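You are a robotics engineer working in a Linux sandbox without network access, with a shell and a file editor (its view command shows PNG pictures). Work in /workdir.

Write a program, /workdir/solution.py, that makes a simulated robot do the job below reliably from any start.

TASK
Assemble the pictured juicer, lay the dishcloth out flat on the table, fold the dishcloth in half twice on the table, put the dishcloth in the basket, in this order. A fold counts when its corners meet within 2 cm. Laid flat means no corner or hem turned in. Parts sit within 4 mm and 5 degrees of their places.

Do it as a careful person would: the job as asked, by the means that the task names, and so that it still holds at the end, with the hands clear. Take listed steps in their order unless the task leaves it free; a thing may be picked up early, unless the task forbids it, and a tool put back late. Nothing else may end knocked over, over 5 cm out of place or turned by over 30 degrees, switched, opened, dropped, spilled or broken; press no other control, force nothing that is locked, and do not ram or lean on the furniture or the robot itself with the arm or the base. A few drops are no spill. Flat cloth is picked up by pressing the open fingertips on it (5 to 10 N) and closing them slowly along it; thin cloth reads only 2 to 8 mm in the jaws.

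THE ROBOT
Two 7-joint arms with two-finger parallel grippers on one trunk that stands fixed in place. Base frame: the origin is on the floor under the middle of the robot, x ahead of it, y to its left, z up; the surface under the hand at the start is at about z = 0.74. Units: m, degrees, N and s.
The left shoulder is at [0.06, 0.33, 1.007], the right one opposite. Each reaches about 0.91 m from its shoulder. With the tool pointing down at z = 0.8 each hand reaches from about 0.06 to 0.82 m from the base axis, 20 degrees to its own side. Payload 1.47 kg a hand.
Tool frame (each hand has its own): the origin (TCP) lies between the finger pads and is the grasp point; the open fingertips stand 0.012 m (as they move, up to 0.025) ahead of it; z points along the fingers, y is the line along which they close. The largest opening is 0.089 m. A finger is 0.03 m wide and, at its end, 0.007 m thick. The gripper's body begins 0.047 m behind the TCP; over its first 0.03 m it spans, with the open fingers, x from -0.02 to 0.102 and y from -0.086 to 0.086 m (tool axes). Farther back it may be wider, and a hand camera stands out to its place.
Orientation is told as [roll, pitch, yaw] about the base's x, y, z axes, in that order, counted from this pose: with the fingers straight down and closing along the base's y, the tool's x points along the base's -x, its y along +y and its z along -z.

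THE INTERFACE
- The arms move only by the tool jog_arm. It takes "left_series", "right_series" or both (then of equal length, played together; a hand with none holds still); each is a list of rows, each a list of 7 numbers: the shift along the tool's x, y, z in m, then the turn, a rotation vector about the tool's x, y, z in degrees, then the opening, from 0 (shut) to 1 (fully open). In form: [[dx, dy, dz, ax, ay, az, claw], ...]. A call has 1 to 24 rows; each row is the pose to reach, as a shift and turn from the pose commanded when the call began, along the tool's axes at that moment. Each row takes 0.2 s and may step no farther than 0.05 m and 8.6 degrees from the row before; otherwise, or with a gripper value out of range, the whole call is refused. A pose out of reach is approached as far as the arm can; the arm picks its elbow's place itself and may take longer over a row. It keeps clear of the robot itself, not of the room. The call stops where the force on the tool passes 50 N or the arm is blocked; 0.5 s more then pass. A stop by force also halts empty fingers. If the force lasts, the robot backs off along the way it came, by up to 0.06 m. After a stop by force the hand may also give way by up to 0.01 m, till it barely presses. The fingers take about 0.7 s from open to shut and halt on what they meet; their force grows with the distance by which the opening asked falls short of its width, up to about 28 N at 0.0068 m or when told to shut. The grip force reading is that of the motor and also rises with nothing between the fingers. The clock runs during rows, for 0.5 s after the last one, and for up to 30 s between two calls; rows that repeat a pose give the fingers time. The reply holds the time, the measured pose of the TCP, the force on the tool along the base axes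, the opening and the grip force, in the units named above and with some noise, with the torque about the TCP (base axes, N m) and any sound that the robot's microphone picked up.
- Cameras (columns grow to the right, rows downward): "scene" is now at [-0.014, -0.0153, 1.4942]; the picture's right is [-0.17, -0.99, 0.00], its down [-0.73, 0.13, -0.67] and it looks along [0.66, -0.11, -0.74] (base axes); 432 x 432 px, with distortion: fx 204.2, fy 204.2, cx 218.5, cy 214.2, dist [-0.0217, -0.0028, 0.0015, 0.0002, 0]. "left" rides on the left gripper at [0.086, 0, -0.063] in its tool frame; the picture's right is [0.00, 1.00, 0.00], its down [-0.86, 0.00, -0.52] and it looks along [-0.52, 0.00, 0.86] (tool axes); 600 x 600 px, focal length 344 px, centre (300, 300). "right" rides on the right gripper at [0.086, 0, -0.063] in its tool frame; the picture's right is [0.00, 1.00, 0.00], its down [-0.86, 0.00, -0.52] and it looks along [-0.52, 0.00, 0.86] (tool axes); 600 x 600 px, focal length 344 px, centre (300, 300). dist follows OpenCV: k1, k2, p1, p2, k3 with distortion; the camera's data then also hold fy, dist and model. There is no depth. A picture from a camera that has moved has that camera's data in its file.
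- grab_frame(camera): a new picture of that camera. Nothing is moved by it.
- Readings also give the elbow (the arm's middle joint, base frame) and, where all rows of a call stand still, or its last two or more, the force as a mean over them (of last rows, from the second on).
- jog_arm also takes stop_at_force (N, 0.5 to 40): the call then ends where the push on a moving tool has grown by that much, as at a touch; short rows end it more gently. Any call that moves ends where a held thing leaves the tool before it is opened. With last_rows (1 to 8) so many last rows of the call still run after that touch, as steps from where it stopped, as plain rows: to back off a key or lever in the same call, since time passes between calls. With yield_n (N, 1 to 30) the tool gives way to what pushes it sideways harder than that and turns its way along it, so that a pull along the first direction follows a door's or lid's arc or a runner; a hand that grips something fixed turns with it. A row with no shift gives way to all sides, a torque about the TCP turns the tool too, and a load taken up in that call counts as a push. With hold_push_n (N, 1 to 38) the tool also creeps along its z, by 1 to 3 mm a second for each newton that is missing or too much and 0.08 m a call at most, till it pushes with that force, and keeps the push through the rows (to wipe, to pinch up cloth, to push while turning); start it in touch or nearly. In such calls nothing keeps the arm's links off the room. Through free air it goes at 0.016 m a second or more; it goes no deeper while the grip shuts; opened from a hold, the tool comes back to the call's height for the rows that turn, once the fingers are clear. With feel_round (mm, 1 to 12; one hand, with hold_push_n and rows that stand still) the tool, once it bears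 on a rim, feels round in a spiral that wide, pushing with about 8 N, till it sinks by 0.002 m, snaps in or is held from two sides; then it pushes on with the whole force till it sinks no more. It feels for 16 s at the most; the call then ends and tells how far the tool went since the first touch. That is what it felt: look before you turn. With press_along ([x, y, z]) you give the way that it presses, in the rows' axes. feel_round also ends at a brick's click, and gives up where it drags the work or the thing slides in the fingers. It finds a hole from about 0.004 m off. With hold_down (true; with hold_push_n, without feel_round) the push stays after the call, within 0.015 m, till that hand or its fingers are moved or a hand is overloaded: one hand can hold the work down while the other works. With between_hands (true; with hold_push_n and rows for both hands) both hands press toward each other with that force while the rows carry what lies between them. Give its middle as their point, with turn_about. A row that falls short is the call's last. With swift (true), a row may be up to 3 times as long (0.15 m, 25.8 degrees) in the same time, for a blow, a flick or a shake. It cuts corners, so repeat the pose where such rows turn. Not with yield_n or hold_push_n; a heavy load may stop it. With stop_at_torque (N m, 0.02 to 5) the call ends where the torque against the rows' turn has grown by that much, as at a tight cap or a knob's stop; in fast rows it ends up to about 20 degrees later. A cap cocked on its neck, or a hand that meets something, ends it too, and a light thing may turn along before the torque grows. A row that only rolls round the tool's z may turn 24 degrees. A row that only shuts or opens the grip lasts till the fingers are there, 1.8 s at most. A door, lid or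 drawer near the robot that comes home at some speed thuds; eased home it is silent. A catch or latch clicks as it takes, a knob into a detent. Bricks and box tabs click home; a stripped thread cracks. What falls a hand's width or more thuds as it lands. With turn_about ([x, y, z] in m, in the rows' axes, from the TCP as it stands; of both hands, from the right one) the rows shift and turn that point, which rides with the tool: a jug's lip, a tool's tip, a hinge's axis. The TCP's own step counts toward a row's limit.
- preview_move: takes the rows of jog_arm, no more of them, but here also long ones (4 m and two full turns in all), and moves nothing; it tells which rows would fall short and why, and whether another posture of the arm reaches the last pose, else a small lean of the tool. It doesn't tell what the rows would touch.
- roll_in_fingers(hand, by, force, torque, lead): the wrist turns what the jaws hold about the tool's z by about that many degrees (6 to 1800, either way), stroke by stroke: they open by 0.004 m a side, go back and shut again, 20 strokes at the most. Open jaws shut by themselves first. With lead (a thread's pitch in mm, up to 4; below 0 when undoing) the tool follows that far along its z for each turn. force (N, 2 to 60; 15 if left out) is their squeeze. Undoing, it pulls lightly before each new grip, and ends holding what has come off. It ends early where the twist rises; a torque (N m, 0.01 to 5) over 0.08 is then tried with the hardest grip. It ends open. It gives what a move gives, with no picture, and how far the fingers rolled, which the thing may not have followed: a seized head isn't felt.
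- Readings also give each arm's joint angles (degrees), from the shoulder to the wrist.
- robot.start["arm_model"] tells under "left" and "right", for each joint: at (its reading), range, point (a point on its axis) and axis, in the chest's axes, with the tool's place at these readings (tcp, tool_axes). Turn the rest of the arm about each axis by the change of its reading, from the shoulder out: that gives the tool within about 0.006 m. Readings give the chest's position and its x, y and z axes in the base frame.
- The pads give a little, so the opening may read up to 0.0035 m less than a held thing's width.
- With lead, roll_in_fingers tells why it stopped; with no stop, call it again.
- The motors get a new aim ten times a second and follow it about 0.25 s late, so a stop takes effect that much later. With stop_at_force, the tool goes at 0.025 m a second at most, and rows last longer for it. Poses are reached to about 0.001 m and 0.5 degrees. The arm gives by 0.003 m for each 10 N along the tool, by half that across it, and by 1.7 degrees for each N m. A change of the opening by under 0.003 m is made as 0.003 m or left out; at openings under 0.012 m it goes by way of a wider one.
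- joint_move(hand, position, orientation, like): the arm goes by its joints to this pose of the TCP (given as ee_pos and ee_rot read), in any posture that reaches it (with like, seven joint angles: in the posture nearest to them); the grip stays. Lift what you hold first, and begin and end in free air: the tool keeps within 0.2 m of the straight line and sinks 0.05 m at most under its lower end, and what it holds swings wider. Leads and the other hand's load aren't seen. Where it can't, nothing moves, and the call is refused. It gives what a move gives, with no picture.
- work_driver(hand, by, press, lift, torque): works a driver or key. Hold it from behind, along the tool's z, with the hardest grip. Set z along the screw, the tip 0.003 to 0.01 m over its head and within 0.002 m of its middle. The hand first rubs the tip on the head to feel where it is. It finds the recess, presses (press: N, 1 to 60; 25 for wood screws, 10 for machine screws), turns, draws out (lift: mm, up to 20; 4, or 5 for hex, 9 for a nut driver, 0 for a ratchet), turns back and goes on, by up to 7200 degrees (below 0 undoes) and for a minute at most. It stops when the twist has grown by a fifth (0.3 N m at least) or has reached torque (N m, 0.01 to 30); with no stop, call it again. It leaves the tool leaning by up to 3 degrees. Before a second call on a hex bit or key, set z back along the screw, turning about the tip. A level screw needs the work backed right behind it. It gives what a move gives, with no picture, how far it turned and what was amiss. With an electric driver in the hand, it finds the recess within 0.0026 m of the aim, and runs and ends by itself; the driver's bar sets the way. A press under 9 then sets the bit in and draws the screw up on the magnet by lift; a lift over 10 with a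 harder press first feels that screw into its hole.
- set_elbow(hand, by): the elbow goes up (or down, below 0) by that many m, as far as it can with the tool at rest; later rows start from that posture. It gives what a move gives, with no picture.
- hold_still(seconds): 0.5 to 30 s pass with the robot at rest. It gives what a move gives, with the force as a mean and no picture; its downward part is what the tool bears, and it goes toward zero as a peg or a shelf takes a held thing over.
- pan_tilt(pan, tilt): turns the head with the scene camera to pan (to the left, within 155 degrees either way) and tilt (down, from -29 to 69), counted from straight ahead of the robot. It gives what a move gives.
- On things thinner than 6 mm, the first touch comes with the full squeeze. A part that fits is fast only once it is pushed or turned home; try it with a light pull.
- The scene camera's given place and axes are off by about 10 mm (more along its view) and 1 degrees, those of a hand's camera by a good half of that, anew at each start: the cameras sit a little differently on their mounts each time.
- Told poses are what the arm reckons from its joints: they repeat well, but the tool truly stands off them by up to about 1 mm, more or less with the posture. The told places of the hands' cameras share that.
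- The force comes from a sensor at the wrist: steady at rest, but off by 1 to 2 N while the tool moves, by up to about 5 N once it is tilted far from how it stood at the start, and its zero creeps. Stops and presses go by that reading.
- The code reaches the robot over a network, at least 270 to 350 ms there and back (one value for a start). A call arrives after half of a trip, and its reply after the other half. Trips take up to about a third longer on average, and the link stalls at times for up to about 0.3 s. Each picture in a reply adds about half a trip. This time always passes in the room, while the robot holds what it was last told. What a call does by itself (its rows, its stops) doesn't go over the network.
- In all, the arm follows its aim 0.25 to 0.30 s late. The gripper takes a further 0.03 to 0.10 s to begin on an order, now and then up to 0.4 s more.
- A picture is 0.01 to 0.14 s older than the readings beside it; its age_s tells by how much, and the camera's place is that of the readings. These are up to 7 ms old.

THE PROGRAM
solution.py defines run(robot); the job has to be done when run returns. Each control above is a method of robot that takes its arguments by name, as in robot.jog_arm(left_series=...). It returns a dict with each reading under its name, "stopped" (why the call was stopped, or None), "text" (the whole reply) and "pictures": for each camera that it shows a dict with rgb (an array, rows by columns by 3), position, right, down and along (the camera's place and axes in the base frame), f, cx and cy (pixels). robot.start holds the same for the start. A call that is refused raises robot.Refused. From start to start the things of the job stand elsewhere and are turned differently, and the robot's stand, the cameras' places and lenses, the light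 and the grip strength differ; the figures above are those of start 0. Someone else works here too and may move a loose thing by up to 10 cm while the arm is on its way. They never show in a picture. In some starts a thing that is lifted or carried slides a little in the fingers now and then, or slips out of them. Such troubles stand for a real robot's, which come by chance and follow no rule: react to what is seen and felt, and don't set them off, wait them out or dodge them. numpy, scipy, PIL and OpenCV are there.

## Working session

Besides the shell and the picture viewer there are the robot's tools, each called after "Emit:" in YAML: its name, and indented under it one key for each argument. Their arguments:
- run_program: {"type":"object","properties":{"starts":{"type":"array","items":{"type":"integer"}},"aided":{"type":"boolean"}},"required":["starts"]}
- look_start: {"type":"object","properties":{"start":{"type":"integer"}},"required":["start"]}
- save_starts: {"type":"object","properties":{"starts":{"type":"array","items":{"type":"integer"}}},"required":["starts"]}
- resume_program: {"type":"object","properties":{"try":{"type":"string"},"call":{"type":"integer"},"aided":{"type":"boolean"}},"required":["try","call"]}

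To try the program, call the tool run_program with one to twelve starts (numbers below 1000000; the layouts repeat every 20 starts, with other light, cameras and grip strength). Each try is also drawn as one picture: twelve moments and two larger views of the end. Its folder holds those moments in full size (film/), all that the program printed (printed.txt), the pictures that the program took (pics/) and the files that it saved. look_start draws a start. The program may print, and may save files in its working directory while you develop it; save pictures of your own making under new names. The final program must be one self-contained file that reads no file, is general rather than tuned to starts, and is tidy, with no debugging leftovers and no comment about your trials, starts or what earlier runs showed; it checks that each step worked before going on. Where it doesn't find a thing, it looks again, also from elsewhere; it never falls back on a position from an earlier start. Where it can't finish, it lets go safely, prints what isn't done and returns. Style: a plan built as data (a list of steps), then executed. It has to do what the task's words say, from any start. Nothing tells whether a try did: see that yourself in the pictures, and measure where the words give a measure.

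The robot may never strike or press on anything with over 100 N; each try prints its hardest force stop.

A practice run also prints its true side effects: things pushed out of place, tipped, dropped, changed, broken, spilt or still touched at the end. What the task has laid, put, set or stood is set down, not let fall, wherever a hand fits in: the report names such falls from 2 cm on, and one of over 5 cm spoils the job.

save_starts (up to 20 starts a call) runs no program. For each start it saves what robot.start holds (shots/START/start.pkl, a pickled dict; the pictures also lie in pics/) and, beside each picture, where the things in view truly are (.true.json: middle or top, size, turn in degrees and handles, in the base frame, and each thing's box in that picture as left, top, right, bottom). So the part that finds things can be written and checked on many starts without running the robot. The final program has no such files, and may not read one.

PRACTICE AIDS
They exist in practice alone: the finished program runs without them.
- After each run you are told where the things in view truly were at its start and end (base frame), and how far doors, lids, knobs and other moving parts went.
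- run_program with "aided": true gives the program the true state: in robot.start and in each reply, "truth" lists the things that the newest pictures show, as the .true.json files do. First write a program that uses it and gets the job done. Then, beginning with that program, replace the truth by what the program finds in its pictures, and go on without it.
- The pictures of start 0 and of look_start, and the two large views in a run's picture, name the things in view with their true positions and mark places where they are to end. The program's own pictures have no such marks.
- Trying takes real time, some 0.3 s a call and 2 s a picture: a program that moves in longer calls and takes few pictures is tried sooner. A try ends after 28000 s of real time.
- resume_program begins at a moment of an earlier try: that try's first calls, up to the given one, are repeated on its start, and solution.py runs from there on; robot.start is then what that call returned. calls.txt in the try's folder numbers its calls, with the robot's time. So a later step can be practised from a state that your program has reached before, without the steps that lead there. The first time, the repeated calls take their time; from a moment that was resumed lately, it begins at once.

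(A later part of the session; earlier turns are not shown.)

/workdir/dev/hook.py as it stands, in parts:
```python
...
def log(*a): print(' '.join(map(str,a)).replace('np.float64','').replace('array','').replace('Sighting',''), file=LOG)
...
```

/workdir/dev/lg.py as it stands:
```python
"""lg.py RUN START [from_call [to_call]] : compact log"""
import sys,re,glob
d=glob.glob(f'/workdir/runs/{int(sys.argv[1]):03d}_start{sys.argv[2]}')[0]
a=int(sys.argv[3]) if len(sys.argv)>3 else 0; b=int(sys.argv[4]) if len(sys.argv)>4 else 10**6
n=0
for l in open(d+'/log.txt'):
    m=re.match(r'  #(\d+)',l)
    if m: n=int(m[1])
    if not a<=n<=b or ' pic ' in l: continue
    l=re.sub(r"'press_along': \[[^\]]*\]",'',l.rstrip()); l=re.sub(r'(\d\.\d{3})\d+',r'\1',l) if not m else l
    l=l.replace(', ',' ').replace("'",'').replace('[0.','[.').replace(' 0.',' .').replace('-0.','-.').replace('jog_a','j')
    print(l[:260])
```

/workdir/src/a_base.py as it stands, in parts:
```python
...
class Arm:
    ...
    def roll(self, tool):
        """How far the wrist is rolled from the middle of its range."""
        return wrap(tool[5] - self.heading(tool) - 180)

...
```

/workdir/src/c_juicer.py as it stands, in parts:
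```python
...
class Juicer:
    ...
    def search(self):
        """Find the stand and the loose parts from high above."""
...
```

View /workdir/v/m.png

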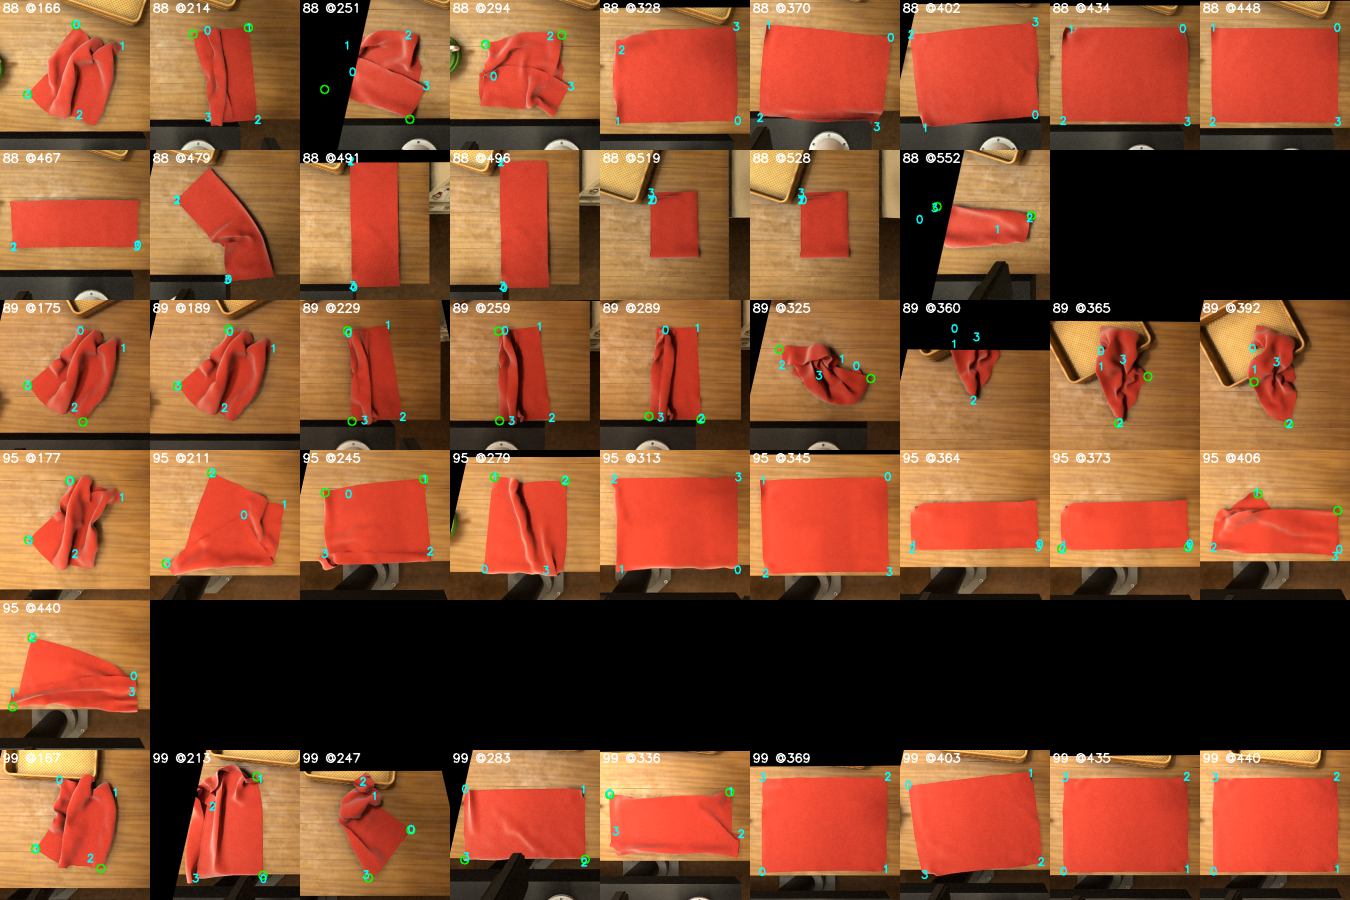

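```bash
cd /workdir; for s in 88 89 95 99 81 96 93; do echo "== $s"; grep -E "OOR|REFUSED|STOP" runs/055_start$s/log.txt | grep -vE "STOP force|\): force" | sed -e "s/F\[[^]]*\]//g; s/ w0\.[0-9]*//g; s/jog_a//; s/the arm would meet/meets/; s/ and [0-9.]* degrees//; s/0\.\([0-9]\{3\}\)[0-9]/.\1/g; s/, / /g" | cut -c1-260; done
```

```text
== 88
  #187 436.0  22  l [.210 -.346 1.04] [59.4 0.2 179.9]  r [.479 -.365 1.0354] [-30.2 14.1 176.2]   left hand OOR: row 8 (row 8: meets the other arm; short by 0.021 m) 
  #236 556.0  9  l [.288 -.085 .895] [2.4 -1.7 -172.4]   left hand OOR: row 3 (row 3: meets the other arm; short by 0.013 m) 
  #237 joint_move REFUSED it found no way there; nothing moved
  #238 557.4  18  l [.288 -.085 .898] [2.3 0.5 -174.5]   left hand OOR: row 1 (row 1: meets the other arm; short by 0.036 m) 
  #239 558.9  8  r [0.412 -.097 0.874] [-5.8 -2.8 179.9]  STOP stopped in row 4 (left hand): the force on the tool passed its limit at 50 N (the readings are from after the stop) (hand on the other arm)  
  #420 977.3  20  l [.168 -.144 .771] [0.0 -0.1 89.9]  r [.176 -.409 .771] [8.1 -3.7 89.8]   right hand OOR: row 18 (row 18: meets the robot's body; short by 0.004 m) 
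== 89
  #80 188.5  4 {'hold_push_n': 9 'feel_round': 5} l [.296 .148 .854] [0.1 0.6 90.5]  STOP stopped in row 4 (left hand): it sank and bears again or is held from two sides the left tool went since the first touch: [.000 .000 -.011] {'the left tool went since the
  #215 476.9  21  l [.204 -.335 1.056] [60.3 -0.4 -180.0]  r [.483 -.364 1.0601] [-30.6 14.4 176.2]   left hand OOR: row 6 (row 6: meets the other arm; short by 0.006 m) 
  #238 530.0  11  l [.219 -.319 .975] [1.9 -0.1 -177.7]   left hand OOR: row 7 (row 7: meets the other arm; short by 0.035 m) 
  #240 joint_move REFUSED it found no way there; nothing moved
  #241 533.0  1  l [.206 -.299 1.0518] [1.9 0.0 -177.6]   left hand OOR: row 1 (row 1: meets the other arm; short by 0.021 m) 
  #242 534.0  6  l [.206 -.299 1.0521] [1.9 -0.1 -177.5]   left hand OOR: row 1 (row 1: meets the other arm; short by 0.035 m) 
  #268 590.3  11  l [.216 -.318 .975] [2.0 -0.1 178.4]   left hand OOR: row 7 (row 7: meets the other arm; short by 0.028 m) 
  #269 591.8  3  l [.214 -.309 1.0254] [2.0 -0.1 178.3]   left hand OOR: row 3 (row 3: meets the other arm; short by 0.029 m) 
  #270 joint_move REFUSED it found no way there; nothing moved
  #271 593.2  1  l [.214 -.309 1.0252] [2.0 -0.1 178.3]   left hand OOR: row 1 (row 1: meets the other arm; short by 0.037 m) 
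  #272 594.2  5  l [.214 -.309 1.0253] [2.0 -0.1 178.3]   left hand OOR: row 1 (row 1: meets the other arm; short by 0.037 m) 
  #274 596.7  4  l [.214 -.309 1.0252] [2.0 -0.1 178.3]   left hand OOR: row 1 (row 1: meets the other arm; short by 0.027 m) 
  #294 639.6  21 {'hold_push_n': 8} r [.191 -.465 .767] [3.2 -17.7 86.9]  STOP stopped in row 19 (right hand): the force on the tool passed its limit at 51 N (the readings are from after the stop)  
  #301 656.3  21 {'hold_push_n': 8} l [.197 -.324 .766] [-2.0 0.2 70.5]   left hand OOR: row 5 (row 5: meets the robot's body; short by 0.0 m) 
  #307 669.7  23  l [.286 -.281 1.1338] [7.5 17.9 118.2]  r [.383 -0.34 1.1559] [-4.4 -6.3 122.0]  STOP stopped in row 10 (left hand): the force on the tool passed its limit at 54 N (the readings are from after the stop) (hand on the other arm)  
  #309 673.0 joint 0  l [.313 -.238 1.1364] [-1.2 12.8 111.1]  STOP stopped (right hand): the force on the tool passed its limit at 59 N (the readings are from after the stop) (hand on the other arm)  
  #310 676.9  24  r [.353 -0.322 1.0933] [-3.2 -6.1 120.2]   right hand OOR: row 15 (row 15: meets the other arm; short by 0.023 m) 
  #311 677.9  11  r [.353 -.321 1.0938] [-3.3 -6.1 120.2]   right hand OOR: row 1 (row 1: meets the other arm; short by 0.029 m) 
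  #314 joint_move REFUSED it found no way there; nothing moved
  #344 757.6  18  l [.257 -.042 .774] [-0.2 -0.3 89.8]  r [.261 -0.432 .784] [2.7 -1.4 90.0]   right hand OOR: row 17 (row 17: meets the robot's body; short by 0.011 m) 
  #345 759.1  20  l [.255 -.042 .774] [-0.2 -0.3 89.8]  r [0.262 -.431 .783] [2.7 -1.4 90.0]   right hand OOR: row 1 (row 1: meets the robot's body; short by 0.004 m) 
  #346 760.9  4  l [0.255 -.042 .834] [-0.3 0.0 89.9]  r [.261 -.431 .844] [2.7 -1.3 90.0]  STOP stopped in row 4 (left hand): the held thing left the tool  
  #350 joint_move REFUSED it found no way there; nothing moved
== 95
  #197 471.7  20  l [.268 -.074 .773] [0.0 -0.2 90.3]  r [.275 -.400 .770] [0.0 0.1 90.1]   right hand OOR: row 18 (row 18: meets the robot's body; short by 0.006 m) 
  #231 553.6  20  l [.268 -.070 .771] [0.0 -0.1 90.0]  r [.275 -.403 .770] [0.0 -0.1 90.0]   right hand OOR: row 18 (row 18: meets the robot's body; short by 0.007 m) 
  #426 1036.0  20  l [.272 -.055 0.774] [0.0 0.0 89.9]  r [.276 -.420 .773] [0.0 0.0 90.1]   right hand OOR: row 17 (row 17: meets the robot's body; short by 0.003 m) 
== 99
  #78 179.4  4 {'hold_push_n': 9 'feel_round': 5} l [.414 .079 0.854] [-0.2 0.3 91.6]  STOP stopped in row 4 (left hand): it sank and bears again or is held from two sides the left tool went since the first touch: [-.000 -.000 -.012] {'the left tool went since
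  #137 313.8  4 {'hold_push_n': 9 'feel_round': 5} l [.416 .078 0.922] [-0.2 0.1 91.6]  STOP stopped in row 4 (left hand): it sank and bears again or is held from two sides the left tool went since the first touch: [-.001 .000 -0.011] {'the left tool went sinc
  #200 462.9  4  r [.793 -.279 .791] [-2.6 -0.5 83.9]   right hand OOR: row 4 (row 4: the arm is stretched; short by 0.004 m) 
  #202 466.8  2  r [.793 -.279 .821] [-3.2 -0.6 83.9]   right hand OOR: row 2 (row 2: the arm is stretched; short by 0.03 m) 
  #232 536.7  22  l [0.209 -.336 1.0509] [59.5 0.0 179.9]  r [.507 -.335 1.0342] [-30.0 13.9 175.9]   left hand OOR: row 8 (row 8: meets the other arm; short by 0.042 m) 
  #301 702.0  2  l [.263 -.046 .774] [-2.0 0.2 87.1]  STOP stopped in row 2 (left hand): the held thing left the tool  
  #308 716.1  2  l [.271 -.047 .774] [-1.8 0.2 92.3]  STOP stopped in row 2 (left hand): the held thing left the tool  
  #355 836.5  20  l [.216 -.064 .770] [-0.1 0.1 90.0]  r [.220 -.426 .772] [-0.2 0.1 90.2]   right hand OOR: row 18 (row 18: meets the robot's body; short by 0.004 m) 
== 81
  #82 183.3  4 {'hold_push_n': 9 'feel_round': 5} l [.459 .150 0.854] [0.2 0.0 91.8]  STOP stopped in row 4 (left hand): it sank and bears again or is held from two sides the left tool went since the first touch: [-.000 -.000 -.012] {'the left tool went since 
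  #324 756.3  2  l [.598 -.166 .774] [2.1 18.2 90.5]  STOP stopped in row 2 (left hand): the held thing left the tool  
  #500 1166.6  4  r [.704 -.529 .780] [12.0 1.2 91.1]   right hand OOR: row 1 (row 1: the arm is stretched; short by 0.008 m) 
== 96
  #97 217.7  4 {'hold_push_n': 9 'feel_round': 5} l [.489 0.149 .861] [0.2 0.0 92.6]  STOP stopped in row 4 (left hand): it sank and bears again or is held from two sides the left tool went since the first touch: [-.000 .000 -.005] {'the left tool went since t
  #118 267.5  4 {'hold_push_n': 9 'feel_round': 5} l [.491 .148 .856] [0.1 -0.1 92.5]  STOP stopped in row 4 (left hand): it sank and bears again or is held from two sides the left tool went since the first touch: [.000 .000 -0.012] {'the left tool went since 
  #138 316.3  4 {'hold_push_n': 9 'feel_round': 5} l [.490 .149 .854] [0.0 0.1 92.5]  STOP stopped in row 4 (left hand): it sank and bears again or is held from two sides the left tool went since the first touch: [-.000 .001 -.012] {'the left tool went since t
  #192 439.1  4 {'hold_push_n': 9 'feel_round': 5} l [.491 .146 .923] [-0.2 0.2 92.4]  STOP stopped in row 4 (left hand): it sank and bears again or is held from two sides the left tool went since the first touch: [.000 0.0 -.009] {'the left tool went since th
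  #396 911.3  7  r [.705 -.529 .773] [11.8 0.9 90.7]   right hand OOR: row 6 (row 6: the arm is stretched; short by 0.005 m) 
  #397 913.2  4  r [.702 -.529 .825] [11.6 1.0 90.8]   right hand OOR: row 4 (row 4: the arm is stretched; short by 0.008 m) 
== 93
  #91 204.7  4 {'hold_push_n': 9 'feel_round': 5} l [.338 .187 .854] [-0.1 0.2 92.0]  STOP stopped in row 4 (left hand): it sank and bears again or is held from two sides the left tool went since the first touch: [-.000 .000 -.011] {'the left tool went since t
  #117 263.2  18  l [.199 .258 .959] [-6.9 21.9 135.3]   left hand OOR: row 11 (row 11: meets the robot's body; short by 0.018 m) 
```

```bash
cd /workdir; python3 dev/lg.py 55 88 166 190 | grep -v "^below\|^pinched" | sed -e "s/F\[[^]]*\]//g" | cut -c1-200; echo; python3 dev/lg.py 55 82 190 198 | grep -v "^below\|^pinched" | sed -e "s/F\[[^]]*\]//g" | cut -c1-200; echo; cat dev/caps.py | head -60; grep -l "preview" runs/*/calls.txt | head
```

```text
look (OUT area .053 whole 1 size .292 .239 [(0.206 -.3 .45) (0.452 -.387 .33) (0.523 -.241 .84) (0.304 -.089 .86) (0.237 -.162 .09)] (CLOTH [[.523 -.241 .741] [.454 -.385 .741] [.238 -.25 .741] [.302 
far None
side .719 [ .304  -.088] 0 [ .523 -.241 ] 0
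  #167 388.7 joint 0  r [.5053 -.2465 1.0222] [2.2 .0 143.7]  w0.0888
  #168 390.7 j 6  r [.5049 -.2465 .8442] [2.2 .0 143.7]  w0.042
  #170 393.0 j 5  r [.5056 -.2479 .7757] [2.2 .0 143.7]  w0.042
  #171 398.0 j 21 {hold_push_n: 8} r [.4952 -.2629 .7664] [1.6 .1 143.5]  w0.0044
  #172 399.1 j 2  r [.4928 -.2646 .7732] [1.9 .1 143.5]  w0.0027
  #173 400.9 j 4  r [.4923 -.2779 .7903] [-25.0 -17.3 147.5]  w0.0027
  #174 406.7 j 24  l [.3016 -.1076 .9085] [2.1 -.2 139.0]  w0.0416
  #175 407.9 j 2  l [.3022 -.1072 .8442] [2.1 -.1 138.9]  w0.0416
  #177 410.2 j 5  l [.3003 -.1048 .776] [2.1 -.2 142.1]  w0.0416
  #178 415.2 j 21 {hold_push_n: 8} l [.2893 -.1222 .7659] [2.0 .2 142.0]  w0.0032
  #179 416.4 j 2  l [.2868 -.121 .7741] [1.9 .0 141.9]  w0.0027
  #180 420.6 j 17  l [.2689 -.1198 1.1523] [12.6 8.4 146.0]  w0.0027 r [.462 -.2751 1.151] [-26.2 -3.7 146.0]  w0.0027
  #181 421.9 hold_ 0 {seconds: .5} l [.2689 -.1198 1.1522] [12.6 8.4 146.0]  w0.0027
hung .241 -.843 (CLOTH [[.475 -.271 1.129] [.463 -.289 .769] [.229 -.132 .769] [.259 -.119 1.127]] .1 1.146)
  #182 423.9 j 9 {stop_at_force: 3} l [.2527 -.1092 1.1533] [11.5 7.8 146.0]  w0.0027 r [.4778 -.2858 1.1503] [-26.2 -3.7 146.1]  w0.0027 STOP stopped in row 3 (left hand): force
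  #183 425.2 hold_ 0 {seconds: .5} l [.2529 -.1092 1.1531] [11.6 7.8 146.0]  w0.0027
stretched .280 .666 (CLOTH [[.49 -.281 1.129] [.476 -.274 .764] [.242 -.102 .766] [.243 -.108 1.128]] .05 1.146)
  #184 426.5 j 8 {stop_at_force: 3} l [.2517 -.1087 1.1531] [11.1 7.8 146.0]  w0.0027 r [.4789 -.2861 1.1506] [-26.2 -3.8 146.1]  w0.0027 STOP stopped in row 2 (left hand): force
  #185 427.8 hold_ 0 {seconds: .5} l [.2518 -.109 1.1534] [10.7 7.4 146.0]  w0.0027
stretched .282 2.790 (CLOTH [[.491 -.282 1.129] [.475 -.274 .765] [.245 -.1 .766] [.242 -.108 1.128]] .05 1.146)
  #186 432.4 j 19  l [.2075 -.5337 1.1283] [71.1 1.5 -178.7]  w0.0027 r [.4789 -.572 1.146] [-30.5 14.3 175.9]  w0.0027
over .446 (CLOTH [[.493 -.561 1.129] [.481 -.547 .762] [.192 -.538 .764] [.197 -.557 1.12]] .09 1.138)
  #187 436.0 j 22  l [.2102 -.3465 1.04] [59.4 .2 179.9]  w0.0027 r [.4797 -.3652 1.0354] [-30.2 14.1 176.2]  w0.0027  left hand OOR: row 8 (row 8: the arm would meet the other arm; short by .021 m an
laid (CLOTH [[.494 -.354 1.018] [.479 -.493 .742] [.189 -.512 .741] [.199 -.367 1.027]] .39 1.035)
  #188 440.2 j 17 {hold_push_n: 4} l [.2107 -.3463 1.0272] [59.4 .2 179.9]  w0.0416 r [.4864 -.3299 1.01] [-30.2 13.8 176.2]  w0.0416
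  #189 443.1 j 5  l [.2103 -.346 1.0876] [59.5 .2 179.9]  w0.0416 r [.4872 -.3292 1.0697] [-30.2 13.8 176.2]  w0.0416
released (CLOTH [[.465 -.358 .745] [.474 -.488 .742] [.184 -.517 .741] [.192 -.36 .749]] .41 .773)
  #190 444.3 j 2  l [.2105 -.3461 1.1206] [59.5 .2 179.9]  w0.0416

  #190 408.7 j 2  l [.3969 -.1374 .7725] [2.1 .3 133.7]  w0.0024
  #191 413.4 j 19  l [.3837 -.137 1.151] [15.4 10.0 148.3]  w0.0024 r [.5429 -.263 1.1494] [-27.1 -3.2 147.6]  w0.0028
  #192 414.8 hold_ 0 {seconds: .5} l [.3837 -.137 1.1508] [15.4 10.0 148.3]  w0.0024
hung .195 -.187 (CLOTH [[.58 -.281 1.138] [.606 -.24 .785] [.364 -.14 .767] [.373 -.138 1.125]] .12 1.145)
  #193 417.0 j 12 {stop_at_force: 3} l [.3635 -.124 1.1516] [13.9 9.4 148.0]  w0.0024 r [.564 -.2765 1.1498] [-27.2 -3.3 147.7]  w0.0028 STOP stopped in row 4 (right hand): force
  #194 418.3 hold_ 0 {seconds: .5} l [.3638 -.1241 1.1513] [13.7 8.7 148.0]  w0.0024
stretched .245 1.059 (CLOTH [[.606 -.279 1.119] [.616 -.277 .783] [.375 -.139 .764] [.353 -.124 1.126]] .08 1.145)
  #195 422.8 j 18  l [.2881 -.5261 1.1247] [83.0 4.0 -176.5]  w0.0028 r [.5255 -.5637 1.1452] [-30.6 14.2 176.0]  w0.0028
over .436 (CLOTH [[.57 -.545 1.126] [.575 -.553 .784] [.285 -.546 .773] [.276 -.552 1.121]] .09 1.145)
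  #196 428.9 j 23  l [.2892 -.1154 .773] [.2 .4 -179.9]  w0.0024 r [.5333 -.1151 .7749] [.0 .2 -179.9]  w0.0024
laid (CLOTH [[.573 -.109 .742] [.593 -.457 .742] [.302 -.477 .748] [.275 -.116 .749]] .92 .767)
  #197 433.2 j 17 {hold_push_n: 4} l [.2886 -.0952 .7652] [.5 .1 180.0]  w0.042 r [.5322 -.0938 .7659] [.3 .3 179.9]  w0.0423
  #198 434.8 j 4  l [.2893 -.0945 .8232] [.3 .0 -179.9]  w0.042 r [.5314 -.0946 .8232] [.2 .2 179.9]  w0.042
released (CLOTH [[.57 -.113 .741] [.596 -.451 .742] [.304 -.475 .747] [.276 -.114 .741]] .94 .757)

def chain(A,angles):
    axes, shift, points, hinges = np.eye(3), np.zeros(3), [], []
    for point, hinge, step in zip(A.points, A.hinges, turn(A.hinges * (np.array(angles) - A.angles)[:, None])):
        points.append(axes @ point + shift); hinges.append(axes@hinge)
        axes = axes @ step; shift = points[-1] - axes @ point
    return np.array(points), axes @ A.tcp + shift, axes @ A.axes, np.array(hinges)
def links(A,angles):
    P,tcp,ax,H=chain(A,angles); z=ax[:,2]
    top=tcp-A.wrist_back*z
    return {'col':(P[0]-[0,0,.3],P[0]),'up':(P[0],P[3]),'fore':(P[3],P[5]),'wr':(P[5],top),'hand':(top,tcp-0.06*z),'cam':(tcp-0.1*z,tcp+ax@CAMERA_PLACE),'fing':(tcp-0.06*z,tcp)}
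def segd(a,b):
    t=np.linspace(0,1,25)[:,None]; p=a[0]+t*(a[1]-a[0]); q=b[0]+t*(b[1]-b[0])
    return np.linalg.norm(p[:,None]-q[None],axis=2).min()
def gaps(AL,AR,ql,qr):
    L,R=links(AL,ql),links(AR,qr)
    return sorted((round(float(segd(a,b)),3),n,m) for n,a in L.items() for m,b in R.items())
runs/038_start0/calls.txt
```

```bash
cd /workdir; cat > dev/flat.py <<'EOF'
"""flat.py RUN: each look at a nearly flat cloth: measures against truth"""
import sys,re,glob,ast,numpy as np
def mm(v): return '/'.join(str(int(round(1000*x))) for x in v)
for d in sorted(glob.glob(f'/workdir/runs/{int(sys.argv[1]):03d}_start*'),key=lambda s:int(s.split('start')[1])):
    n=0; out=[]; step=''
    for l in open(d+'/log.txt'):
        m=re.match(r'  #(\d+)',l)
        if m: n=int(m[1])
        if l.startswith('STEP'):
            step=l
            if 'once' in l and out: out[-1]+=' ACCEPT'
        if 'flat' not in step: continue
        if l.startswith('look'):
            m=re.search(r"\('CLOTH', (\[\[.*?\]\]), ([\d.]+), ([\d.]+)\)",l); c=np.array(ast.literal_eval(m[1])); ok=float(m[2])>=.985
            if ok:
                mid=c.mean(0); o=[int(np.argmax((c-mid)[:,:2]@w)) for w in ((-1,1),(-1,-1),(1,-1),(1,1))]; c=c[o]
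                out.append(f"{d.split('start')[1]}@{n} {m[2]} top {mm([float(m[3])-.741])} up {mm(c[:,2]-.741)} true {mm(np.linalg.norm(c-np.roll(c,-1,0),axis=1)-[.397,.295,.397,.295])}")
        elif not out or not ok: continue
        elif l.startswith('frame'): v=[float(x) for x in re.findall(r'-?\d+\.\d*',l)]; out[-1]+=f" frame {mm(np.array(v[:4])-[.396,.294,.396,.294])} cut {mm(v[4:])}"
        elif l.startswith('rect'): v=[float(x) for x in re.findall(r'-?\d+\.\d*',l)]; out[-1]+=f" rect {mm(v[:4])} d {mm(v[4:6])} q {v[6:]}"
        elif l.startswith('iron'): out[-1]+=' iron'
    print(*out,sep='\n')
EOF
python3 dev/flat.py 55 | grep .
```

```text
81@239 1.0 top 9 up 0/2/5/0 true -6/2/-18/-15 frame -6/1/1/1 cut 4/1/1/16 iron
81@249 1.0 top 9 up 0/2/5/0 true -3/1/-15/-12 rect -4/2/-14/3 d -16/3 q [0.8, 0.86, 0.9, 0.24]
81@281 1.0 top 14 up 10/0/0/0 true -12/-12/-2/-4 frame -14/-5/2/10 cut 4/1/6/2 rect -6/-11/-3/7 d -6/15 q [0.69, 0.28, 0.83, 0.89]
81@313 0.99 top 15 up 1/0/0/6 true -6/-3/-47/-43 frame 5/-1/-30/6 cut 13/2/6/19 rect -8/-2/-58/6 d -39/2 q [0.81, 0.79, 0.73, 0.2]
81@384 1.0 top 16 up 15/0/0/0 true -8/2/-35/-22 frame -2/3/-7/-1 cut 3/2/5/21 iron
81@394 1.0 top 15 up 15/0/0/0 true -5/1/-18/-16 rect -2/1/-19/5 d -17/3 q [0.79, 0.78, 0.85, 0.24]
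81@426 1.0 top 15 up 15/3/0/0 true -14/2/-4/-10 frame -2/1/-4/4 cut 8/2/2/3 iron
81@436 1.0 top 12 up 12/3/0/0 true -6/2/-4/-2 rect -5/0/-6/4 d -2/1 q [0.81, 0.87, 0.87, 0.84] ACCEPT
82@243 1.0 top 12 up 5/2/0/11 true -10/1/-6/-1 frame -4/3/0/3 cut 4/3/4/2 rect -8/3/-3/-1 d -4/2 q [0.79, 0.74, 0.84, 0.79] ACCEPT
88@434 0.99 top 27 up 4/6/16/27 true -7/-1/-46/-6 frame -2/6/-1/-2 cut 3/2/13/18 iron iron
88@448 1.0 top 12 up 4/7/12/11 true -4/2/-7/1 rect -1/3/-1/3 d -2/3 q [0.93, 0.8, 0.81, 0.8] ACCEPT
91@324 1.0 top 6 up 3/2/0/2 true -6/-1/-2/2 frame -5/-1/-3/0 cut 0/2/2/1 rect -6/-2/0/3 d -4/4 q [0.89, 0.77, 0.74, 0.79] ACCEPT
93@249 0.99 top 12 up 12/2/0/0 true -16/2/-19/-25 frame -11/1/-1/0 cut 5/1/3/18 rect -12/2/-21/-3 d -17/3 q [0.73, 0.82, 0.89, 0.18]
93@281 1.0 top 10 up 10/0/0/0 true -11/1/-8/-2 frame -4/-5/-2/7 cut 4/3/1/8 iron
93@291 1.0 top 10 up 10/0/0/0 true -11/1/-1/0 rect -6/0/-2/1 d -9/2 q [0.67, 0.81, 0.84, 0.88] ACCEPT
94@240 0.99 top 12 up 1/2/1/10 true -15/1/-2/-5 frame -11/3/-1/-2 cut 1/2/4/4 rect -16/2/0/-1 d -6/7 q [0.66, 0.71, 0.91, 0.82]
94@272 1.0 top 11 up 5/0/2/5 true -4/0/-7/-1 frame 0/2/-5/2 cut 0/4/2/2 rect -2/0/-8/3 d -4/1 q [0.67, 0.88, 0.77, 0.84] ACCEPT
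95@345 1.0 top 13 up 10/3/3/11 true -8/4/-4/-4 frame -3/3/0/0 cut 2/1/2/4 rect -6/3/0/-4 d -4/2 q [0.67, 0.84, 0.91, 0.7] ACCEPT
96@323 1.0 top 23 up 9/0/3/23 true -7/-1/-28/-12 frame -3/0/-3/3 cut 1/4/2/19 iron
96@333 1.0 top 16 up 8/0/3/16 true -5/-2/-6/0 rect -2/1/-2/4 d -3/2 q [0.71, 0.62, 0.87, 0.74] ACCEPT
99@369 1.0 top 9 up 0/0/0/1 true -8/-3/-4/0 frame -6/0/-2/-1 cut 2/5/5/4 rect -16/1/-6/0 d -8/4 q [0.92, 0.52, 0.82, 0.8]
99@435 1.0 top 12 up 0/4/0/10 true -8/-3/-14/0 frame -3/2/-5/1 cut 4/8/5/4 iron
99@440 1.0 top 12 up 0/4/0/10 true -8/-3/-14/0 rect -15/2/-15/-1 d -9/3 q [0.84, 0.43, 0.82, 0.82]
```

```bash
cd /workdir; grep -nE "^(=====|touch|pushed|felt|sits|   strainer|   fit5|held|take|press)" runs/055_start86/log.txt | head -24 | sed -e 's/, / /g; s/0\.\([0-9]\{4\}\)[0-9]*/.\1/g' | cut -c1-230; echo; grep -nE "^(=====|touch|pushed|felt|sits|   strainer|   fit5|held|take|press|RETRY)" runs/055_start87/log.txt | sed -n '/lime/,$p' | head -7 | sed -e 's/, / /g; s/0\.\([0-9]\{4\}\)[0-9]*/.\1/g' | cut -c1-230;  python3 dev/lg.py 55 87 84 100 | grep "#" | cut -c1-230
```

```text
32:===== cup
41:take (foot=([.5645 .3312 0.744 ]) score=.7098 tilt=(0.0 0.0)) (foot=([.5652 .3307 0.744 ]) score=.6179 tilt=(0.0 0.0)) (([.5653 .3319 0.744 ]) 0 10.0)
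46:held (foot=([.5645 .3312 0.744 ]) score=.7098 tilt=(0.0 0.0)) (([.5653 .3319 0.744 ]) 0 10.0)
51:touch 0.4 (([ .4427 -0.044   0.756 ]) 0 -89.0) (([ 0.442 -0.045  0.74 ]) 0 -112.0)
56:sits (foot=([ .4431 -.0434  0.756 ]) score=.9462 tilt=(0.0 0.0)) (([ .4427 -0.044   0.756 ]) 0 -89.0) 
57:   fit5 (foot=([ .4431 -.0431  .7547]) score=.9708 tilt=(.3574 .0157))
59:===== strainer
65:take (foot=([.4078 .3308 0.744 ]) score=.7326 tilt=(0.0 0.0)) (foot=([.4065 .3306 0.744 ]) score=.7429 tilt=(0.0 0.0)) (([0.407 0.33  0.744]) 0 -90.0)
69:held (foot=([.4078 .3311 0.744 ]) score=.7326 tilt=(0.0 0.0)) (([0.407 0.331 0.744]) 0 -90.0)
74:touch 1.6 (([ 0.442 -0.043  0.819]) 0 176.0) (([ .4427 -0.044   0.756 ]) 0 -89.0)
79:sits (foot=([ .4432 -.0421  0.819 ]) score=.6862 tilt=(0.0 0.0)) (([ 0.442 -0.043  0.819]) 0 176.0) 
80:   fit5 (foot=([ .4431 -.0422  .8174]) score=.7119 tilt=(.3059 -.3046))
82:===== sieve
88:take (foot=([ .6157 -.0288  0.74  ]) score=.7812 tilt=(0.0 0.0)) (foot=([ .6155 -.0274  0.74  ]) score=.7578 tilt=(0.0 0.0)) (([ 0.615 -0.029  0.74 ]) 0 -109.0)
92:held (foot=([ .6157 -.0288  0.74  ]) score=.7812 tilt=(0.0 0.0)) (([ 0.616 -0.03   0.74 ]) 0 -107.0)
97:touch 4.7 (([ 0.443 -0.043  0.827]) 0 -88.0) (([ 0.443 -0.043  0.819]) 0 177.0)
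101:felt 0.6 (([ 0.44  -0.042  0.823]) 3 -89.0) (([ 0.441 -0.042  0.818]) 3 174.0)
106:sits (foot=([ .4446 -.0372  0.823 ]) score=.6613 tilt=(0.0 0.0)) (([ 0.444 -0.041  0.824]) 8 -88.0) 
107:   fit5 (foot=([ .4449 -.0381  .8288]) score=.7805 tilt=(9.279567958009089 .2433))
108:   strainer (foot=([ .4459 -.0396  0.819 ]) score=.4468 tilt=(0.0 0.0)) (([ 0.444 -0.04   0.818]) 8 178.0)
110:===== lime cone
116:take (foot=([.4108 .1627 0.744 ]) score=.8028 tilt=(0.0 0.0)) (foot=([.4082 .1614 0.744 ]) score=.7029 tilt=(0.0 0.0)) (([0.41  0.162 0.744]) 0 -90.0)
121:held (foot=([.4108 .1629 0.744 ]) score=.8028 tilt=(0.0 0.0)) (([0.41  0.163 0.744]) 0 -90.0)
127:touch 23.3 (([ 0.446 -0.039  0.846]) 0 167.0) (([ 0.444 -0.039  0.818]) 8 178.0)

123:===== lime cone
129:take (foot=([.3111 .1623 0.744 ]) score=.7931 tilt=(0.0 0.0)) (foot=([.3101 .1622 0.744 ]) score=.7212 tilt=(0.0 0.0)) (([0.31  0.162 0.744]) 0 -90.0)
134:held (foot=([.3111 .1621 0.744 ]) score=.7931 tilt=(0.0 0.0)) (([0.31  0.162 0.744]) 0 -90.0)
140:touch 16.1 (([ 0.311 -0.026  0.836]) 0 -164.0) (([ 0.311 -0.026  0.818]) 1 -163.0)
144:felt 4.5 (([ 0.307 -0.027  0.824]) 1 -164.0) (([ 0.307 -0.027  0.819]) 0 -148.0)
152:RETRY (([ 0.166 -0.059  0.728]) 106 43.0)
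242:===== lime cone
  #84 185.3 j 2  l [.3113 .1625 .8125] [.1 -.1 179.9] F[.3 -.1 .7] w0.0515
  #85 187.7 j 1 {stop_at_force: 6} l [.3115 .1623 .7741] [.1 -.1 179.9] F[.1 -.1 .8] w0.0515
  #86 190.2 j 6  l [.3114 .1622 .7743] [.1 -.1 179.9] F[.06 .01 .83] w0.038
  #87 191.8 j 3  l [.3112 .1618 .7938] [.1 -.1 179.9] F[.1 .2 .6] w0.038
  #88 196.0 j 17  l [.3121 -.0273 .902] [.2 .0 91.4] F[.3 .1 .6] w0.0368
  #89 197.3 j 2  l [.3119 -.0271 .902] [.2 -.1 91.5] F[.18 -.02 .63] w0.0368
  #90 198.6 j 2  l [.3109 -.0268 .9007] [.2 -.1 91.5] F[.2 -.1 .7] w0.0368
  #91 202.0 j 19 {stop_at_force: 4} l [.3108 -.0273 .8694] [.3 .0 91.5] F[-.2 -.8 .4] w0.0368 STOP stopped in row 13 (left hand): force
  #92 220.3 j 4 {hold_push_n: 9 feel_round: 5} l [.3058 -.0284 .8579] [-.3 .5 91.8] F[-1.41 -1.59 8.08] w0.0368  the left tool went since the first touch: [-.0049 -.0006 .0004] {the left tool went since the first touch: [-.0049 -.
  #93 221.4 j 1  l [.305 -.0274 .8585] [-.3 .3 91.8] F[4.9 -2.1 4.7] w0.0368
  #94 222.8 j 5 {stop_at_force: 4} l [.3066 -.0283 .8578] [-.3 .3 91.8] F[1.5 -.6 1.2] w0.0368 STOP stopped in row 3 (left hand): force
  #95 225.8 j 17  l [.3077 .0985 .9278] [.6 .7 150.5] F[-.2 -.3 .4] w0.0 STOP stopped in row 11 (left hand): the held thing left the tool heard: thud
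  #96 227.2 j 3  l [.307 .1002 1.0077] [.7 .8 150.5] F[.4 -.1 .6] w0.0
  #97 231.0 joint 0  l [.3109 .1618 1.0091] [-.1 .0 180.0] F[.2 -.1 .7] w0.0
  #98 232.9 j 5  l [.3111 .1622 .8092] [.0 -.3 -180.0] F[.2 -.1 .6] w0.0
  #99 237.1 j 15 {stop_at_force: 4} l [.3113 .1623 .7683] [.1 -.1 180.0] F[.2 .1 1.2] w0.0 STOP stopped in row 15 (left hand): force
  #100 239.4 j 4  l [.3116 .1628 .7681] [.2 .0 179.9] F[.05 -.57 1.26] w0.0455
```

```bash
cd /workdir; grep -c . /dev/null; for d in runs/01[0-6]_* runs/055_*; do [ -f $d/log.txt ] || continue; awk -v d=$d '/^=====/{p=$2$3} /^STEP find the dishcloth/{p=""} /held thing left/{if(p!="")print d,p,$0} /^RETRY/{print d,p,$0}' $d/log.txt | sed -e 's/F\[[^]]*\]//; s/stopped in row//; s/(left hand): the held thing left the tool/SLIP/' | cut -c6-170; done | grep -v "start86" ; cat dev/slides.py | head -20; grep -E "^(touch|felt)" runs/055_start96/log.txt | sed -n 4,9p
```

```text
0
011_start20 cup RETRY (([ 0.3839, -0.035 ,  0.747 ]), 11, -93.0)
011_start20 cup RETRY (([ 0.3839, -0.035 ,  0.747 ]), 11, -93.0)
011_start20 cup RETRY (([ 0.3839, -0.035 ,  0.747 ]), 11, -93.0)
011_start20 cup RETRY (([ 0.3839, -0.035 ,  0.747 ]), 11, -93.0)
011_start21 dome RETRY (([0.461, 0.142, 0.832]), 7, -60.0)
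011_start22 limecone RETRY (([0.43 , 0.052, 0.827]), 32, -53.0)
011_start22 limecone RETRY (([0.43 , 0.052, 0.827]), 31, -54.0)
011_start22 limecone RETRY (([0.43 , 0.052, 0.827]), 31, -56.0)
011_start22 limecone RETRY (([0.43 , 0.051, 0.827]), 31, -56.0)
011_start24 strainer RETRY (([0.41 , 0.129, 0.816]), 9, -89.0)
011_start24 limecone RETRY (([0.409, 0.126, 0.826]), 8, -56.0)
011_start24 limecone RETRY (([0.409, 0.126, 0.826]), 8, -56.0)
011_start24 limecone RETRY (([0.41 , 0.126, 0.826]), 8, -56.0)
011_start24 limecone RETRY (([0.41 , 0.126, 0.825]), 8, -56.0)
011_start28 cup RETRY (([0.387, 0.053, 0.747]), 10, -90.0)
011_start28 cup RETRY (([0.3887, 0.057 , 0.745 ]), 11, -89.0)
011_start28 cup RETRY (([0.3887, 0.057 , 0.745 ]), 11, -89.0)
011_start28 cup RETRY (([0.3887, 0.057 , 0.745 ]), 11, -89.0)
011_start31 cup RETRY (([ 0.3096, -0.031 ,  0.747 ]), 11, -92.0)
011_start31 cup RETRY (([ 0.3107, -0.028 ,  0.745 ]), 12, -89.0)
011_start31 cup RETRY (([ 0.3107, -0.028 ,  0.745 ]), 12, -89.0)
011_start31 cup RETRY (([ 0.3107, -0.028 ,  0.745 ]), 12, -89.0)
011_start34 cup RETRY (([ 0.4083, -0.009 ,  0.746 ]), 11, -91.0)
011_start34 strainer RETRY (([ 0.406, -0.018,  0.812]), 10, -52.0)
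011_start34 strainer RETRY (([ 0.407, -0.019,  0.812]), 10, -52.0)
011_start34 strainer RETRY (([ 0.407, -0.019,  0.812]), 10, -52.0)
011_start34 strainer RETRY (([ 0.407, -0.019,  0.812]), 10, -52.0)
011_start36 limecone RETRY (([0.49 , 0.144, 0.826]), 9, -51.0)
011_start36 limecone RETRY (([0.491, 0.143, 0.826]), 9, -51.0)
011_start36 limecone RETRY (([0.491, 0.143, 0.826]), 8, -51.0)
011_start36 limecone RETRY (([0.491, 0.143, 0.826]), 8, -51.0)
013_start21 cup RETRY (([0.6121, 0.4778, 0.744 ]), 0, 20.0)
013_start21 lemoncone   #120 271.8 jog_a 3  l [0.5218, 0.3514, 0.7916] [0.0, 0.1, -44.9]  w0.0455 STOP  3 SLIP  
013_start21 lemoncone   #121 273.4 jog_a 24  l [0.5217, 0.351, 0.8992] [-0.1, 0.3, -44.9]  w0.0 STOP  4 SLIP  
013_start21 lemoncone RETRY (([0.522, 0.352, 0.744]), 0, -90.0)
013_start21 dome RETRY (([0.618, 0.424, 0.744]), 0, -90.0)
013_start21 dome RETRY (([0.462, 0.15 , 0.835]), 0, 163.0)
013_start29 cup RETRY (([0.4542, 0.5362, 0.744 ]), 0, 9.0)
013_start29 sieve   #88 197.5 jog_a 16  l [0.4663, 0.2071, 0.9114] [1.6, 0.3, 179.3]  w0.0 STOP  4 SLIP  
013_start29 sieve RETRY (([0.473, 0.206, 0.74 ]), 0, -9.0)
014_start24 strainer RETRY (([0.402, 0.496, 0.744]), 0, -88.0)
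014_start26 grip RETRY (([0.387, 0.319, 0.744]), 0, -89.0)
014_start27 cup RETRY (([0.4193, 0.3149, 0.744 ]), 0, 10.0)
014_start28 cup RETRY (([0.4022, 0.3905, 0.744 ]), 0, 8.0)
014_start29 cup RETRY (([0.4253, 0.5289, 0.744 ]), 0, 10.0)
014_start29 lemoncone RETRY (([0.349, 0.426, 0.744]), 0, -90.0)
014_start38 limecone RETRY (([0.318, 0.208, 0.744]), 0, -83.0)
055_start87 strainer RETRY (([0.342, 0.329, 0.744]), 0, -74.0)
055_start87 limecone   #95 225.8 jog_a 17  l [0.3077, 0.0985, 0.9278] [0.6, 0.7, 150.5]  w0.0 STOP  11 SLIP heard: thud 
055_start87 limecone RETRY (([ 0.166, -0.059,  0.728]), 106, 43.0)
055_start93 cup RETRY (([0.4732, 0.5182, 0.744 ]), 0, 9.0)
055_start96 sieve RETRY (([0.679, 0.195, 0.74 ]), 0, -32.0)
055_start96 limecone RETRY (([0.454, 0.319, 0.744]), 0, -93.0)
055_start96 limecone RETRY (([0.453, 0.319, 0.744]), 0, -91.0)
exec(open('/workdir/dev/env.py').read())
for d in sys.argv[1:]:
    H=pickle.load(open(d+'/truth.pkl','rb')); last={}
    print('##',d)
    for n,tr,r in H:
        if 'left_ee_pos' not in r: continue
        ax=Rotation.from_euler('xyz',r['left_ee_rot'],degrees=True).as_matrix()@FINGERS_DOWN; p=np.array(r['left_ee_pos'])
        for t in tr:
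            if t['name'] not in list(NAMES.values())[1:]: continue
            f=true_foot(t); rel=(f-p)@ax
            held=length(rel)<0.11 and r['left_grip_width']<0.06
            k=t['name']
            cur=(rel,wrap(t['yaw']-r['left_ee_rot'][2]),t['tilt'],r['left_grip_width'],f)
            if k in last and last[k] is not None and abs(last[k][3]-cur[3])<0.003+ (0.1 if cur[3]<last[k][3] else 0) and length(last[k][4]-f)>0.003 and (length(last[k][0]-rel)>0.003 or abs(wrap(last[k][1]-cur[1]))>3):
                print(n,k,'d_rel',np.round((rel-last[k][0])*1000,1),'dyaw',round(wrap(cur[1]-last[k][1])),'tilt',t['tilt'],'w',last[k][3],cur[3],'z',last[k][4][2],'->',f[2])
            last[k]=cur if held else None
touch 15.4 (([0.489, 0.146, 0.837]), 2, 120.0) (([0.49 , 0.148, 0.819]), 0, -109.0)
felt 8.3 (([0.49 , 0.145, 0.827]), 10, 121.0) (([0.49 , 0.148, 0.819]), 0, -109.0)
touch 16.0 (([0.49 , 0.148, 0.836]), 0, 137.0) (([0.49 , 0.148, 0.819]), 0, -109.0)
felt 4.1 (([0.492, 0.148, 0.824]), 0, 137.0) (([0.491, 0.148, 0.819]), 0, -108.0)
touch 14.9 (([0.49 , 0.148, 0.837]), 0, 137.0) (([0.491, 0.149, 0.819]), 0, -108.0)
felt 1.8 (([0.491, 0.149, 0.824]), 0, 137.0) (([0.491, 0.149, 0.819]), 0, -108.0)
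```

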